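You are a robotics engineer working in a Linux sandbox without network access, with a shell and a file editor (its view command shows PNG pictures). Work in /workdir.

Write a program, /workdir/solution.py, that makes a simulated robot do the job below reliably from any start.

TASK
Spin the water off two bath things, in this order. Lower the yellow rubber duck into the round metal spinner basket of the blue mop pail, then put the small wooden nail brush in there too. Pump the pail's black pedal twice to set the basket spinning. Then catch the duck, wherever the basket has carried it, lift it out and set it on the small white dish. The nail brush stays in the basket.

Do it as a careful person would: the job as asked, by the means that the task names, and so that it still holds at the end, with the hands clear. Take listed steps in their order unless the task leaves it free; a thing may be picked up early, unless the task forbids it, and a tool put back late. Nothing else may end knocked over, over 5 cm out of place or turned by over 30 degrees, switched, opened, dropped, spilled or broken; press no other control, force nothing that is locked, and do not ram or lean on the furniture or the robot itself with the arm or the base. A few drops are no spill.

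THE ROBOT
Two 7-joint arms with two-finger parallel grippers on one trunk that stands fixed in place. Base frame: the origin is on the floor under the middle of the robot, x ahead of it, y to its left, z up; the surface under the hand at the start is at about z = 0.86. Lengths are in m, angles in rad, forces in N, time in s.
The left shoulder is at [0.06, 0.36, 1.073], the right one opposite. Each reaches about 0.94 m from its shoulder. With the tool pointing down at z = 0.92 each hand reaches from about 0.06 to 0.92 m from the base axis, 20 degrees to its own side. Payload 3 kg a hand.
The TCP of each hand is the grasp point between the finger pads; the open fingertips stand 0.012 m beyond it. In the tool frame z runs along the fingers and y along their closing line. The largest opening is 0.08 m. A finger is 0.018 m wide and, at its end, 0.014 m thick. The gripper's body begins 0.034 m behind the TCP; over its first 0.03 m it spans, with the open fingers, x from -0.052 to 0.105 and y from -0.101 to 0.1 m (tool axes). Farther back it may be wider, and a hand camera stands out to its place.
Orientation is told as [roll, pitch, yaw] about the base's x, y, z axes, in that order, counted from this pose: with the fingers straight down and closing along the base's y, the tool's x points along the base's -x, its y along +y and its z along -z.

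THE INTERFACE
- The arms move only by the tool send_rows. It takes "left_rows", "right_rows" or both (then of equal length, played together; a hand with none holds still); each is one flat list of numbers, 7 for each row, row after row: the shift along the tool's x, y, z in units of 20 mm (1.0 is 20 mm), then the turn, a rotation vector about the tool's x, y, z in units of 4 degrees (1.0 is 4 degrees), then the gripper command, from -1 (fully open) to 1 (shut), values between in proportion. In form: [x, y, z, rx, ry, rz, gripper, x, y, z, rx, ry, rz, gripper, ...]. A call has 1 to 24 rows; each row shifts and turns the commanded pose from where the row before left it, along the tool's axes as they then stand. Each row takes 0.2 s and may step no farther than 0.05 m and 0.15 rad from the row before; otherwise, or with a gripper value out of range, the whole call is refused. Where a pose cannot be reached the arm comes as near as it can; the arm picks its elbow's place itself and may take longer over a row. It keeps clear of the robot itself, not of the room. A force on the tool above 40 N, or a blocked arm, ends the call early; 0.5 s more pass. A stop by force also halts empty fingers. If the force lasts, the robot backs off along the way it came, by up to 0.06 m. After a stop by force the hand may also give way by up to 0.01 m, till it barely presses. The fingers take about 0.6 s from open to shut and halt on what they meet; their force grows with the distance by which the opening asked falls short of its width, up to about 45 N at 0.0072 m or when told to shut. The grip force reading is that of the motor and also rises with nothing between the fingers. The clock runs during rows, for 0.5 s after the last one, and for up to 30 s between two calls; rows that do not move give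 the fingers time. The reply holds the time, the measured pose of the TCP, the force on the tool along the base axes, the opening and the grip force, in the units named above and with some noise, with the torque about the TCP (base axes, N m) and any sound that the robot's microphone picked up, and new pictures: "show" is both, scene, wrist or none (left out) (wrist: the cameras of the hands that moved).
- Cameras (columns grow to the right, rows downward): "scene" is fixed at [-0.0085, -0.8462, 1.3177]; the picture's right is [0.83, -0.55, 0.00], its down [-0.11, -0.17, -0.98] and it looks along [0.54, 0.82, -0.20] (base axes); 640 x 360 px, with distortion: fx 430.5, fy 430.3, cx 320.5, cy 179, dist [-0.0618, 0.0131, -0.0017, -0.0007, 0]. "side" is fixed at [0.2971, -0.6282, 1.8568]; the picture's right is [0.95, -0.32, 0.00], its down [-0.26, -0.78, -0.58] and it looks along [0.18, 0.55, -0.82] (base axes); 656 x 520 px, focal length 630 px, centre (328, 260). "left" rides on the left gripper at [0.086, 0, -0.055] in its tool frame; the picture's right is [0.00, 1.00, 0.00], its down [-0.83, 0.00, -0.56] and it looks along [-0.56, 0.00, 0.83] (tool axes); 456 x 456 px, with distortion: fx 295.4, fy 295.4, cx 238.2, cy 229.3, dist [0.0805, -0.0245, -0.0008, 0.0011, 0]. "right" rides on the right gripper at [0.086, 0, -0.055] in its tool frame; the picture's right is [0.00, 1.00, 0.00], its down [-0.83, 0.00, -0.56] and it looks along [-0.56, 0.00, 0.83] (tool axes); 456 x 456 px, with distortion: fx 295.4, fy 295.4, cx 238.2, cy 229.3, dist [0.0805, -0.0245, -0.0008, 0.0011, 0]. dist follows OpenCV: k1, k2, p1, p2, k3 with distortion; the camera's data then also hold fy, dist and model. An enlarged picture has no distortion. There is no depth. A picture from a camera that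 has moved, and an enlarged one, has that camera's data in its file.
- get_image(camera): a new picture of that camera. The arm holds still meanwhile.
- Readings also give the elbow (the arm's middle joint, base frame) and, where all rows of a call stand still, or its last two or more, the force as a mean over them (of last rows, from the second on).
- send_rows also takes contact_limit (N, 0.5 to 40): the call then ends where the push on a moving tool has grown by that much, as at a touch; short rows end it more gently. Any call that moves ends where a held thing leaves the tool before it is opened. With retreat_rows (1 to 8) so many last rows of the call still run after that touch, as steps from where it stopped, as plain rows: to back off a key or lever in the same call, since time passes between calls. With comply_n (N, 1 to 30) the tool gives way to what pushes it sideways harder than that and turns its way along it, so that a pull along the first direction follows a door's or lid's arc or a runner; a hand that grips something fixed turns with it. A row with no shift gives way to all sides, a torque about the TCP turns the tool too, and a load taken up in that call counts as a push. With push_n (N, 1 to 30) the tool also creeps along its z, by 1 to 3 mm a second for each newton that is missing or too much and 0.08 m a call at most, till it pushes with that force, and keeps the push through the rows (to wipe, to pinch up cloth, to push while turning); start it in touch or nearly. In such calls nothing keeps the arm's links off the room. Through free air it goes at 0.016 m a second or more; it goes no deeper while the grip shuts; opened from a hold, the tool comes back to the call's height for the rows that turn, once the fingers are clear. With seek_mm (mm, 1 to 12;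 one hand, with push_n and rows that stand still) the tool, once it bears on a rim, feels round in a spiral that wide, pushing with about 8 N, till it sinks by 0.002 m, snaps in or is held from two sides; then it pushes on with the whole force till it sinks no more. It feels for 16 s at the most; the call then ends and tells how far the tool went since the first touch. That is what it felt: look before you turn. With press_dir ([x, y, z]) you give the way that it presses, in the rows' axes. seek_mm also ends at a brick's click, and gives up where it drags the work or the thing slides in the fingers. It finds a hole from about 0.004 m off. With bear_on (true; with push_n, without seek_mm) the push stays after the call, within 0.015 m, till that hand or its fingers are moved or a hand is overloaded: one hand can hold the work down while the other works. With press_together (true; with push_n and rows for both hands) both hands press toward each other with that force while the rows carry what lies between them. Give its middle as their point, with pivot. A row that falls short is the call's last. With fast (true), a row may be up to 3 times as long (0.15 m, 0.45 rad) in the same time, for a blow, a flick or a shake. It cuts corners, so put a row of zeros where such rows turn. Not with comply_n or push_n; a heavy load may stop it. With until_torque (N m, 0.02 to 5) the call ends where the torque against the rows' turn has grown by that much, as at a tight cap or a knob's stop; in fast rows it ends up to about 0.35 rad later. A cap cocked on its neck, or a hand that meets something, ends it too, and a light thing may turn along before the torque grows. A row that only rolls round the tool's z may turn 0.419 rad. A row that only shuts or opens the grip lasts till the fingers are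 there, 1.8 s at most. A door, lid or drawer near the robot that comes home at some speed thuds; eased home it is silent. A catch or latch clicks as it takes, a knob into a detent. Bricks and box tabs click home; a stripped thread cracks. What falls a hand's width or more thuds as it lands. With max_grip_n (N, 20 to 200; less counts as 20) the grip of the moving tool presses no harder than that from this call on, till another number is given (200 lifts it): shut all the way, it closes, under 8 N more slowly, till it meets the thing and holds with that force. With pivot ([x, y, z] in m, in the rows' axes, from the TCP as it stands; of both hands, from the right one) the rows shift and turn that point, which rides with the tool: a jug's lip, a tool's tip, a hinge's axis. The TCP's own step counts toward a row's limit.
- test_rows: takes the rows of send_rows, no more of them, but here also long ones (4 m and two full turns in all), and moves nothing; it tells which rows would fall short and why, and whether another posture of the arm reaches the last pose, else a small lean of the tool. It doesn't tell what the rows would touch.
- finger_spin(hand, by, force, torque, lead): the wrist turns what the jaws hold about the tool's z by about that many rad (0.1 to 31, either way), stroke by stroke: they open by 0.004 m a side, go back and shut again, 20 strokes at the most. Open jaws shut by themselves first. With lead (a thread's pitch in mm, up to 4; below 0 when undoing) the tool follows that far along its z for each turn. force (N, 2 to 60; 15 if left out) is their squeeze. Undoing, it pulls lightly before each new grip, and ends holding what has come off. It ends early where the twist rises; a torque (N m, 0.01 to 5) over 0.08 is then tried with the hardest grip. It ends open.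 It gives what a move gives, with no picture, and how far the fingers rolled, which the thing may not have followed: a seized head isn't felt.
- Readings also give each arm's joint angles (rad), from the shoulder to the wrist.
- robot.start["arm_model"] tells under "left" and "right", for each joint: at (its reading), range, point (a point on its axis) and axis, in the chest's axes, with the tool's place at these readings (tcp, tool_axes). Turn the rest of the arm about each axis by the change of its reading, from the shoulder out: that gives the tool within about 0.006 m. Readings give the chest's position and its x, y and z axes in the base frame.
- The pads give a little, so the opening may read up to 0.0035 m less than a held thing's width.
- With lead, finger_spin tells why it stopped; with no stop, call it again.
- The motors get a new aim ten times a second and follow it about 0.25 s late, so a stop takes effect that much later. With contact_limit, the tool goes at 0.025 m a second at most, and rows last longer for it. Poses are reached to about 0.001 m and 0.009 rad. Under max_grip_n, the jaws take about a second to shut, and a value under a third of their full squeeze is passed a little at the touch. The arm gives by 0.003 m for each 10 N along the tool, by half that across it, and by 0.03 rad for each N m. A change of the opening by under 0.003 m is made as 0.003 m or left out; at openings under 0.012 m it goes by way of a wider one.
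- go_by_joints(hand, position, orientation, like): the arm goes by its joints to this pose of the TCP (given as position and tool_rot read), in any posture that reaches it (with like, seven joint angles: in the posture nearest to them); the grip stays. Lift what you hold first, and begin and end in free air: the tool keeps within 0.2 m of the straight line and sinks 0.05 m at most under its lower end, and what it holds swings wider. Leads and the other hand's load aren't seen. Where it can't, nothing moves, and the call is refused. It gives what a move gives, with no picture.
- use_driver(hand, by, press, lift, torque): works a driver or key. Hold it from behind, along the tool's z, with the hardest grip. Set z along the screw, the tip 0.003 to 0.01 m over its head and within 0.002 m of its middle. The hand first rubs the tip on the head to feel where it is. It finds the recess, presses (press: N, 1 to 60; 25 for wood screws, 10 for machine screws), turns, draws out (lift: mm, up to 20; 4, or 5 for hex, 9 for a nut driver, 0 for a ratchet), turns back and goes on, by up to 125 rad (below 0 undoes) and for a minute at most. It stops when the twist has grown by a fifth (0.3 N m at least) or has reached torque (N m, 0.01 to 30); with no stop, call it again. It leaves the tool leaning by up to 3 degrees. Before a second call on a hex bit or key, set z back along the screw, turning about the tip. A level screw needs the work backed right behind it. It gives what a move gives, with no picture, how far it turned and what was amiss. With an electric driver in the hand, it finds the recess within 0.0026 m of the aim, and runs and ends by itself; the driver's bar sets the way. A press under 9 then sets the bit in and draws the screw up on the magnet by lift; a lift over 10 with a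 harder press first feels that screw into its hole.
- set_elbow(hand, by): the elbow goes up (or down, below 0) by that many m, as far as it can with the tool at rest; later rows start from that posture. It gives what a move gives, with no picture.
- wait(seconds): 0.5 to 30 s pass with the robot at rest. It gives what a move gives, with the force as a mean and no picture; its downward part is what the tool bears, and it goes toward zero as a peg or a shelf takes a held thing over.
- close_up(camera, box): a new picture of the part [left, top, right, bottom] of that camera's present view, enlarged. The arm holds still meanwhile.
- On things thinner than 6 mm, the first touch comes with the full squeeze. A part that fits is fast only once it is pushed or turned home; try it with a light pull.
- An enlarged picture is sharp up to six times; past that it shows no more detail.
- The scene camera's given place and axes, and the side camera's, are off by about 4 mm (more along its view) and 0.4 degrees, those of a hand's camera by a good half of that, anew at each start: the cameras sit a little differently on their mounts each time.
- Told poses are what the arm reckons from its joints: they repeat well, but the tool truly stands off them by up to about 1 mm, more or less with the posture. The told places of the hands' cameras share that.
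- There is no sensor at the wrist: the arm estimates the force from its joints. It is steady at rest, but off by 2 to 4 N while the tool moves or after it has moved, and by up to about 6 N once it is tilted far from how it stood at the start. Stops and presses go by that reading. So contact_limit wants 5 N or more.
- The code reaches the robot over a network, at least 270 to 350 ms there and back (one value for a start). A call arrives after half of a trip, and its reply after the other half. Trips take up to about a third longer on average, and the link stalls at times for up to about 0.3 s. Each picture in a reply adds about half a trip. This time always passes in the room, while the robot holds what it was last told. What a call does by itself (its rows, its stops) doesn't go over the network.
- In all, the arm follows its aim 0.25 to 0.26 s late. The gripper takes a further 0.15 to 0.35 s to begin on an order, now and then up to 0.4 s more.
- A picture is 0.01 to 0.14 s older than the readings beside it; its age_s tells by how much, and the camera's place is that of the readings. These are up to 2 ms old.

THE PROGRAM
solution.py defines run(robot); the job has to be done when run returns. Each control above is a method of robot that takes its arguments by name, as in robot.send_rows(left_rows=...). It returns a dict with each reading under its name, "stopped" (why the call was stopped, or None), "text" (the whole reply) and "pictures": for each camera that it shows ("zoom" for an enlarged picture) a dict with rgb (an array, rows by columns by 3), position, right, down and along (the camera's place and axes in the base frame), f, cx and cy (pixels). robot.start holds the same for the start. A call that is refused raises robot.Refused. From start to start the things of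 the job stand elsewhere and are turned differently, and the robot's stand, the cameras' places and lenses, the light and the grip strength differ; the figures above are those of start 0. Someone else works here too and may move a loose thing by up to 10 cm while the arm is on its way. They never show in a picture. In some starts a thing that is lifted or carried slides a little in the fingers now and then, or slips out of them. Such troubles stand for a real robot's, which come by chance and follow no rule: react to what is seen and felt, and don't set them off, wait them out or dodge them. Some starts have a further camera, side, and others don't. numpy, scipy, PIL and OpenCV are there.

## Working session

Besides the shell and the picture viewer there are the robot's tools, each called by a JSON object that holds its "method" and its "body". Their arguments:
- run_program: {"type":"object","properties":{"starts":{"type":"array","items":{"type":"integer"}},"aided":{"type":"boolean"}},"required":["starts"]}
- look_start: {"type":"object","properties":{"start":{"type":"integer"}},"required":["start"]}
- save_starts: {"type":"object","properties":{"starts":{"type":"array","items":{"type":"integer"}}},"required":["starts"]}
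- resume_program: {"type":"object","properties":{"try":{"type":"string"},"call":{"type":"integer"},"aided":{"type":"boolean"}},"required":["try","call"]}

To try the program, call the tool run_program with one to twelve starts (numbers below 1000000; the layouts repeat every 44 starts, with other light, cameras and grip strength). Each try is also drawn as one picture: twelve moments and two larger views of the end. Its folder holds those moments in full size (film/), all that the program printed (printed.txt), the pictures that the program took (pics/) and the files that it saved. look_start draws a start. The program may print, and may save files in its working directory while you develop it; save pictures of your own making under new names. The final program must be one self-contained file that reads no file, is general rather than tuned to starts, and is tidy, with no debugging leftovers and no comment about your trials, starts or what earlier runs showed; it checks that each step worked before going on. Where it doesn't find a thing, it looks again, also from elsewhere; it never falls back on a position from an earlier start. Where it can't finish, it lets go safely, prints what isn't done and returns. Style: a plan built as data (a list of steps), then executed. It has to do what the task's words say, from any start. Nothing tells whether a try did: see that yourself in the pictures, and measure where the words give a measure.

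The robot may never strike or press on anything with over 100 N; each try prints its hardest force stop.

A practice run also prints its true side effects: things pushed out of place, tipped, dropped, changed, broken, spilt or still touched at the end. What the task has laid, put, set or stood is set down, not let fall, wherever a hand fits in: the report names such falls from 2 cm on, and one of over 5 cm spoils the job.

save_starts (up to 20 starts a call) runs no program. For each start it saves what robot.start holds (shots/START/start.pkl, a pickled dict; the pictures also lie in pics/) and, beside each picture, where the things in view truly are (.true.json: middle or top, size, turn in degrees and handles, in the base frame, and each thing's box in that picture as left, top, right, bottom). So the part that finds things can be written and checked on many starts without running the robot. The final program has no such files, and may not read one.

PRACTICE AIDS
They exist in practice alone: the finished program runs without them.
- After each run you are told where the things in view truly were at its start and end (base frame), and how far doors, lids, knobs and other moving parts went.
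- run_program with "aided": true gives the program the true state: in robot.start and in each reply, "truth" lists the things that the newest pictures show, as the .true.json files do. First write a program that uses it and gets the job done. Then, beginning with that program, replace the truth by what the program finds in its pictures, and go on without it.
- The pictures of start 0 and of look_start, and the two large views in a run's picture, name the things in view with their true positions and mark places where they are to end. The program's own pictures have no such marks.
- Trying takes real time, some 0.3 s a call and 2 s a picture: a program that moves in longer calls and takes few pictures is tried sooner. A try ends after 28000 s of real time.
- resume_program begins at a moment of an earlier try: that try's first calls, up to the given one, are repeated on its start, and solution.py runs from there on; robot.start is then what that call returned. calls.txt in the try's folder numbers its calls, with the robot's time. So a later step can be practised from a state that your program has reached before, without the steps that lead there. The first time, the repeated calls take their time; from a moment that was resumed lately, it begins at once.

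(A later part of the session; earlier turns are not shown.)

```bash
cd /workdir && cat src/g_job.py dbg.py
```

```text
# --------------------------------------------------------------------------------- job

class Job:
    """The robot at work: its checks and actions."""

    GRIP_FORCE = {"duck": 20, "brush": 25}
    HOVER = 0.07

    def __init__(self, robot):
        self.robot = robot
        self.arms = [Arm(robot, side) for side in ("left", "right")]
        self.scene = Scene()
        self.planner = Planner(self.scene, self.arms)
        self.arm = None             # the arm at work; the other one is parked
        self.load = None            # the name of what it holds
        self.held = None            # the pose of that in the tool's frame
        self.aside = False          # whether that is on its way to the counter
        self.strokes = 0
        self.before_spin = None
        self.outlooks, self.views = [], []
        self.start_views = [arm.view(overview=True) for arm in self.arms]
        for view in self.start_views:
            self.scene.counter.carve(view)
        self.start_views += [Camera().view(picture, overview=True)
                             for name, picture in robot.start["pictures"].items() if name in ("scene", "side")]

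    # Moving and looking.

    def use(self, arm):
        for other in self.arms:
            if other is not arm:
                other.park()
        self.arm = arm

    def follow_load(self):
        """Keeps the scene up to date with what the hand holds, and notices when that is lost."""
        if self.load:
            self.scene.poses[self.load] = self.arm.pose @ self.held
            if not self.arm.holding:
                raise Setback(f"the {self.load} slipped out of the fingers")

    def column(self, pose, top, bottom):
        """Poses along the way of approach to a pose, from one height above it to another."""
        heights = np.linspace(top, bottom, int(abs(top - bottom) / 0.025) + 2)[1:]
        return self.arm.eased(self.planner.above(pose, heights))

    def lower(self, pose, height, force=8, **options):
        """Feels its way down to a height above the pose; gives how much of the way was left at a touch."""
        start = origin(self.arm.goal)[2] - origin(pose)[2]
        self.arm.follow(self.column(pose, max(start, height), height), rest=1, contact_limit=force, **options)
        self.follow_load()
        return origin(self.arm.pose)[2] - origin(pose)[2] - height

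    def rise(self):
        height = TRAVEL_HEIGHT - origin(self.arm.goal)[2]
        if height > 0.01:
            self.arm.move(self.column(self.arm.goal, 0, height), speed=0.13)
            self.follow_load()

    def look(self, target, arm=None):
        """A view of the target from a new direction, or None if no hand gets near it."""
        arms = [arm] if arm else [self.arm] if self.load else sorted(self.arms, key=lambda each: each is not self.arm)
        choice = self.planner.outlook(target, arms, [pose for aim, pose in self.outlooks[-3:] if apart(aim, target) < 0.1])
        if choice.cost == np.inf:
            return None
        self.use(choice.arm)
        self.outlooks.append((target, choice.tool))
        self.arm.follow(self.arm.route(choice.tool), rest=2, show="wrist")
        self.follow_load()
        view = self.arm.view(overview=True)
        self.scene.counter.carve(view)
        self.views = self.views[-3:] + [view]
        return view

    def aim(self, name, point):
        """What to look at for a thing that may be at the point: all of the basket, if it is in there."""
        if name == "pail" or (name in GRIPS and self.scene.in_pail(point)):
            return (point if name == "pail" else self.scene.spot("pail")) * FLAT + UP * BASKET_FLOOR
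        return point * FLAT + UP * (COUNTER + 0.02)

    def places_for(self, name):
        """Where to look for a thing, the likeliest place first."""
        if name in self.scene.poses:
            near = self.scene.spot(name)
            del self.scene.poses[name]
        else:
            centre = 0.4 * AHEAD if name == "pail" else self.scene.spot("pail")
            guess = self.scene.search(name, self.start_views + self.views, centre, 0.9)
            near = SHAPES[name].centre(guess.pose) if guess.likely else centre
        places = sorted(self.scene.counter.lookouts(), key=lambda place: apart(place, near))
        return [near, near] + ([self.scene.spot("pail")] if name in GRIPS else []) + places

    def confirm(self, name, views):
        """Whether the views show a thing where it was last seen, or a hand's width from there."""
        fit = self.scene.track(name, views)
        if not fit.sure and name in ("pail", "dish"):
            fit = self.scene.search(name, views, self.scene.spot(name), 0.13)
        if fit.sure:
            self.scene.note(name, fit.pose)
        return fit.sure

    def find(self, name):
        """Looks for a thing until two views from different sides agree on it."""
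        for place in self.places_for(name):
            first = self.look(self.aim(name, place))
            if first is None:
                continue
            if name != "pail" and apart(place, self.scene.spot("pail")) < 0.3:
                self.confirm("pail", [first])
            guess = self.scene.search(name, [first], place, 0.25)
            if not guess.likely:
                continue
            spot = SHAPES[name].centre(guess.pose)
            second = self.look(self.aim(name, spot), self.arm)
            fit = self.scene.match(SHAPES[name], [first, second], spot) if second else Fit()
            if fit.sure:
                self.scene.note(name, fit.pose)
                return [first, second]
        raise Failure(f"the {name} was not found")

    def get_ready(self, arm, target):
        """Takes an arm into use; its camera has to have compared a few views of the counter."""
        self.use(arm)
        for _ in range(3):
            if len(arm.camera.matches) < 3:
                self.look(target, arm)

    def recover(self):
        """After a setback: lets go unless a thing is safely held, and takes the hand up."""
        if self.arm is None:
            return
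        if self.load and not self.arm.holding:
            self.scene.poses[self.load] = self.arm.pose @ self.held
            self.load = None
        if not self.load and 0.01 < self.arm.width and self.arm.opening == 0:
            self.arm.set_fingers(0.07)
        self.rise()

    # Carrying things.

    def approach(self, name, pose, heights):
        """Goes down toward a pose, keeping it on the thing by a look at each height; gives that pose."""
        self.arm.travel(self.planner.overhead(pose))
        for height in heights:
            if self.lower(pose, height, show="wrist") > 0.005:
                raise Setback(f"the hand met something on its way to the {name}")
            fit = self.scene.track(name, [self.arm.view()])
            change = fit.pose @ np.linalg.inv(self.scene.poses[name]) @ pose
            if not fit.likely or apart(origin(change), origin(pose)) > 0.012:
                raise Setback(f"the {name} is no longer where it was")
            self.scene.poses[name], pose = fit.pose, moved_to(pose, origin(change))
        return pose

    def see_load(self, view):
        fit = self.scene.track_in_hand(self.load, self.arm.pose, view)
        if fit.likely:
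            self.held = np.linalg.inv(self.arm.pose) @ fit.pose
            self.follow_load()

    def pick(self, name, grip):
        self.get_ready(grip.arm, self.aim(name, self.scene.spot(name)))
        self.arm.opening = grip.opening
        pose = self.approach(name, grip.tool, [self.HOVER, 0.0])
        if apart(origin(pose), origin(self.arm.goal)) > 0.003:
            self.arm.move([pose], speed=0.02)
        self.arm.set_fingers(0.0, max_grip_n=self.GRIP_FORCE[name])
        if not self.arm.holding or self.arm.width > 0.056:
            raise Setback(f"the fingers didn't close well on the {name}")
        self.load, self.held = name, np.linalg.inv(grip.tool) @ grip.thing
        self.arm.move(self.column(pose, 0, 0.025), speed=0.025, rest=1, show="wrist")
        self.follow_load()
        self.see_load(self.arm.view())
        self.rise()

    def choose_setting(self, place):
        opening = min(self.arm.width + 0.016, WIDE_OPEN)
        for aside in (self.aside, True):
            setting = self.planner.setting(self.arm, self.load, self.held, opening, place, aside)
            if setting.arm:
                self.aside = aside
                return setting
        raise Setback(f"no safe way to set the {self.load} down was found")

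    def set_down(self, place):
        setting = self.choose_setting(place)
        self.arm.travel(self.planner.overhead(setting.tool), show="wrist")
        self.follow_load()
        view = self.arm.view()
        self.see_load(view)
        if not self.aside:
            expected = self.scene.spot(place)
            if not self.confirm(place, [view]):
                self.find(place)
            if apart(self.scene.spot(place), expected) > 0.02:
                raise Setback(f"the {place} is no longer where it was")
        setting = self.choose_setting(place)
        self.arm.travel(self.planner.overhead(setting.tool))
        if self.lower(setting.tool, 0.02, show="wrist") > 0.005:
            raise Setback(f"the hand met something on its way to the {place}")
        if place == "dish" and not self.aside:
            fit = self.scene.track(place, [self.arm.view()])
            if not fit.likely or apart(origin(fit.pose), self.scene.spot(place)) > 0.012:
                raise Setback("the dish is no longer where it was")
        self.lower(setting.tool, -0.001, force=5)
        self.arm.set_fingers(setting.opening)
        self.load = None
        self.arm.move(self.column(self.arm.goal, 0, 0.04), speed=0.05)
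        self.rise()

    def carry(self, name, place):
        if not self.load:
            grip, self.aside = self.planner.next_move(name, place)
            self.pick(name, grip)
        self.set_down(place)

    def lies(self, name, place):
        """Whether the thing is seen to lie in the pail's basket, or to stand on the dish."""
        if self.load:
            return False
        views = self.find(name)
        if place == "pail":
            return self.scene.in_pail(self.scene.spot(name))
        if apart(self.scene.spot(name), self.scene.spot(place)) < 0.1 and not self.confirm(place, views):
            self.find(place)
        return apart(self.scene.spot(name), self.scene.spot(place)) < 0.02 and self.scene.poses[name][2, 2] > 0.9

    # Pumping.

    def find_pedal(self):
        """Looks round the pail for its pedal, then at the pedal itself."""
        views = self.find("pail")
        for side in np.cross(UP, self.scene.counter.inward) * [[-1], [1]]:
            guess = self.scene.search_pedal(views + self.start_views)
            target = PEDAL.centre(guess.pose) if guess.likely else self.scene.spot("pail") + 0.22 * side + 0.1 * UP
            views = [view for view in (self.look(target), self.look(target)) if view]
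            fit = self.scene.search_pedal(views)
            if fit.sure:
                self.scene.note("pedal", fit.pose)
                return
        raise Setback("the pedal was not found")

    def pump(self, count):
        if self.strokes >= count:
            raise Failure("the pedal was pumped, but the basket didn't turn")
        if self.before_spin is None:
            self.find("duck")
            self.before_spin = np.linalg.inv(self.scene.poses["pail"]) @ self.scene.poses["duck"]
        self.find_pedal()
        press = self.planner.pedal_press()
        self.get_ready(press.arm, self.scene.spot("pedal"))
        self.arm.opening = 0.0
        self.approach("pedal", press.tool, [self.HOVER, 0.012])

        def arc(*shares):
            return [pedal_tools(self.scene.poses["pedal"], press.tool, share * PEDAL_TRAVEL) for share in shares]

        self.arm.move(arc(-0.1), speed=0.03)
        while self.strokes < count:
            self.arm.follow(arc(0.15, 0.45, 0.72, 0.93, 1.06), speed=0.2)
            if origin(self.arm.pose)[2] > origin(arc(0.93)[0])[2] and not self.arm.reply["stopped"]:
                self.arm.follow(arc(1.14))
            pressed = origin(self.arm.pose)[2] < origin(arc(0.85)[0])[2]
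            self.strokes += pressed
            self.arm.move(arc(0.7, 0.4, 0.1, -0.1), speed=0.2)
            if not pressed:
                raise Setback("the pedal didn't go all the way down")
        self.rise()

    def spun(self, count):
        """Whether all strokes are made and the basket has carried the duck round and come to rest."""
        if self.strokes < count:
            return False
        self.robot.wait(seconds=5)
        for _ in range(10):
            self.find("duck")
            seen = self.scene.poses["duck"]
            self.arm.move([], rest=5, show="wrist")
            fit = self.scene.track("duck", [self.arm.view()])
            if fit.likely and apart(origin(fit.pose), origin(seen)) < 0.004:
                change = np.linalg.inv(self.scene.poses["pail"] @ self.before_spin) @ seen
                return length(origin(change)) > 0.005 or change[0, 0] < 0.99
        raise Failure("the basket didn't come to rest")

    # Beginning and end.

    def known(self, *names):
        return all(name in self.scene.poses for name in names)

    def survey(self, *names):
        for name in names:
            if not self.known(name):
                self.find(name)

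    def hands_clear(self):
        return self.arm is None

    def withdraw(self):
        self.use(None)

    def give_up(self):
        """Sets down what is held, on the counter if it can, and takes the hands away."""
        self.recover()
        if self.load:
            self.aside = True
            self.set_down("pail")
        self.withdraw()


@dataclass
class Step:
    """A part of the job: the action is repeated until the check holds."""
    what: str
    check: Callable
    action: Callable
    arguments: tuple = ()


PLAN = [
    Step("find the things", Job.known, Job.survey, ("pail", "dish", "brush")),
    Step("lower the duck into the basket", Job.lies, Job.carry, ("duck", "pail")),
    Step("put the brush into the basket", Job.lies, Job.carry, ("brush", "pail")),
    Step("pump the pedal twice and let the basket spin", Job.spun, Job.pump, (2,)),
    Step("set the duck on the dish", Job.lies, Job.carry, ("duck", "dish")),
    Step("leave the brush in the basket", Job.lies, Job.carry, ("brush", "pail")),
    Step("take the hands away", Job.hands_clear, Job.withdraw),
]
ATTEMPTS = 12


def perform(job, step):
    troubled = False
    for _ in range(ATTEMPTS):
        try:
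            if troubled:
                job.recover()
            troubled = False
            if step.check(job, *step.arguments):
                return
            step.action(job, *step.arguments)
        except Setback as setback:
            print(f"{step.what}: {setback}; trying again")
            troubled = True
    raise Failure("too many attempts went wrong")


def run(robot):
    job = Job(robot)
    for index, step in enumerate(PLAN):
        try:
            perform(job, step)
            print(f"done: {step.what}")
        except (Failure, robot.Refused) as failure:
            print(f"stopped: {failure}")
            for left in PLAN[index:-1]:
                print(f"not done: {left.what}")
            try:
                job.give_up()
            except (Setback, Failure, robot.Refused) as trouble:
                print(f"not done: {PLAN[-1].what} ({trouble})")
            return


# ======== debug tail
import time as _time, functools as _ft
_T={'t':0.0,'truth':{},'calls':0}
_NAMES={'duck':('rubber duck','yaw'),'brush':('nail brush','yaw'),'dish':('tablet dish','yaw'),'pail':('mop spinner basket','top'),'pedal':('mop pail pedal','pivot'),'spin':('mop spinner basket','now')}
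def _p(*a): print('%6.1f #%d'%(_T['t'],_T['calls']),*a)
def _take(rep):
    if 't' in rep:_T['t']=rep['t']
    tr=rep.get('truth')
    if tr:
        tr=tr['things'] if isinstance(tr,dict) else tr
        for k,(n,f) in _NAMES.items():
            for x in tr:
                if x['name']==n and f in x:_T['truth'][k]=x
def _err(shape,pose):
    if pose is None:return 'none'
    name=[k for k,v in SHAPES.items() if v is shape][0]
    o=origin(pose);yaw=np.degrees(bearing(axis(pose,0)))
    s='%s (%.3f %.3f %.3f) yaw %.0f up %.2f'%(name,*o,yaw,pose[2,2])
    x=_T['truth'].get(name)
    if x:
        if name=='pedal':s+=' ERR yaw %.1f'%np.degrees(wrap(np.radians(yaw)-bearing(np.array(x['axis']))+np.pi/2))
        else:
            c=np.array(x['top' if name=='pail' else 'centre'])
            me=placed(pose,np.array([[0,0,0.0375 if name=='duck' else 0]]))[0]
            s+=' ERR %.1f %.1f'%tuple((me-c)[:2]*1e3)
            if name in GRIPS:
                m=360 if name=='duck' else 180
                s+=' %.1f yaw %.0f tilt %s'%((me-c)[2]*1e3,(yaw-x['yaw']+m/2)%m-m/2,x['tilt'])
    return s
def _wrap(cls,name,after):
    f=getattr(cls,name)
    @_ft.wraps(f)
    def g(self,*a,**k):
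        t0=_time.process_time();r=f(self,*a,**k);after(self,a,k,r,_time.process_time()-t0);return r
    setattr(cls,name,g)
def _desc(c):
    if c is None or c.arm is None:return 'None'
    a=c.arm
    return '%s c%.1f (%.3f %.3f %.3f) head %.0f lean %.2f span %.2f tw %.1f op %.3f'%(a.side,c.cost,*origin(c.tool),np.degrees(bearing(-axis(c.tool,0))),np.arccos(min(1,-c.tool[2,2])),a.span(c.tool),a.twist(c.tool),c.opening)
_wrap(Scene,'search',lambda s,a,k,r,dt:_p(' search %.2f'%r.score,_err(SHAPES[a[0]],r.pose),'%d views %.1fs'%(len(a[1]),dt)))
_wrap(Scene,'track',lambda s,a,k,r,dt:_p(' track %.2f'%r.score,_err(SHAPES[a[0]],r.pose)))
_wrap(Scene,'track_in_hand',lambda s,a,k,r,dt:_p(' in hand %.2f'%r.score,_err(SHAPES[a[0]],r.pose),'held',origin(np.linalg.inv(a[1])@r.pose).round(4)))
_wrap(Scene,'search_pedal',lambda s,a,k,r,dt:_p(' pedal %.2f'%r.score,_err(PEDAL,r.pose)))
_wrap(Scene,'note',lambda s,a,k,r,dt:_p('NOTE',_err(SHAPES[a[0]],a[1]),'score %.2f'%s.contrast(SHAPES[a[0]],a[1],_T['job'].views[-2:])[0],'edge %.0f %.3f'%(np.degrees(bearing(s.counter.inward)),s.counter.depth(s.spot('pail')))))
_wrap(Planner,'outlook',lambda s,a,k,r,dt:_p(' look',a[0].round(2),_desc(r)))
_wrap(Planner,'next_move',lambda s,a,k,r,dt:_p('MOVE',a,_desc(r[0]),'aside',r[1],'held',origin(r[0].held).round(3),'%.1fs'%dt))
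_wrap(Planner,'pedal_press',lambda s,a,k,r,dt:_p('PRESS',_desc(r)))
_wrap(Job,'choose_setting',lambda s,a,k,r,dt:_p(' setting',_desc(r),'aside',s.aside,'thing',(origin(r.thing)-s.scene.spot(a[0])).round(3)))
_wrap(Job,'lower',lambda s,a,k,r,dt:_p(' lower to %.3f left %.4f'%(a[1],r)))
_wrap(Arm,'set_fingers',lambda s,a,k,r,dt:_p(' fingers',a,s.width,s.reply[s.side+'_grip_force']))
class _Robot:
    def __init__(s,r):s._r=r;s.start=r.start;s.Refused=r.Refused;_take(r.start)
    def __getattr__(s,n):
        f=getattr(s._r,n)
        def g(**k):
            _T['calls']+=1;r=f(**k);_take(r)
            if r.get('stopped'):_p('  STOP',r['stopped'][:110])
            for l in r['text'].split('\n'):
                if l and not l.startswith(('taken','stops so','t:','left_','right_','chest','left joints allow','right joints allow','stopped')):_p('  TEXT',l[:200])
            return r
        return g
_follow=Arm.follow
def _f(self,poses,**k):
    r=_follow(self,poses,**k)
    if len(poses):
        e=np.linalg.inv(poses[-1])@self.pose;a=Rotation.from_matrix(e[:3,:3]).magnitude()
        if length(origin(e))>0.003 or a>0.02:_p('  off',self.side,((origin(self.pose)-origin(poses[-1]))*1e3).round(1),'%.3f'%a,'span %.3f tw %.2f'%(self.span(poses[-1]),self.twist(poses[-1])),self.reply[self.side+'_joint angles'],self.reply[self.side+'_contact_force'])
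    return r
Arm.follow=_f
_init=Job.__init__
def _i(self,robot):_T['job']=self;_init(self,robot)
Job.__init__=_i
_run=run
def run(robot):
    _run(_Robot(robot))
    _p('END cpu %.0f'%_time.process_time(),'spin',_T['truth'].get('spin',{}).get('now'))
```

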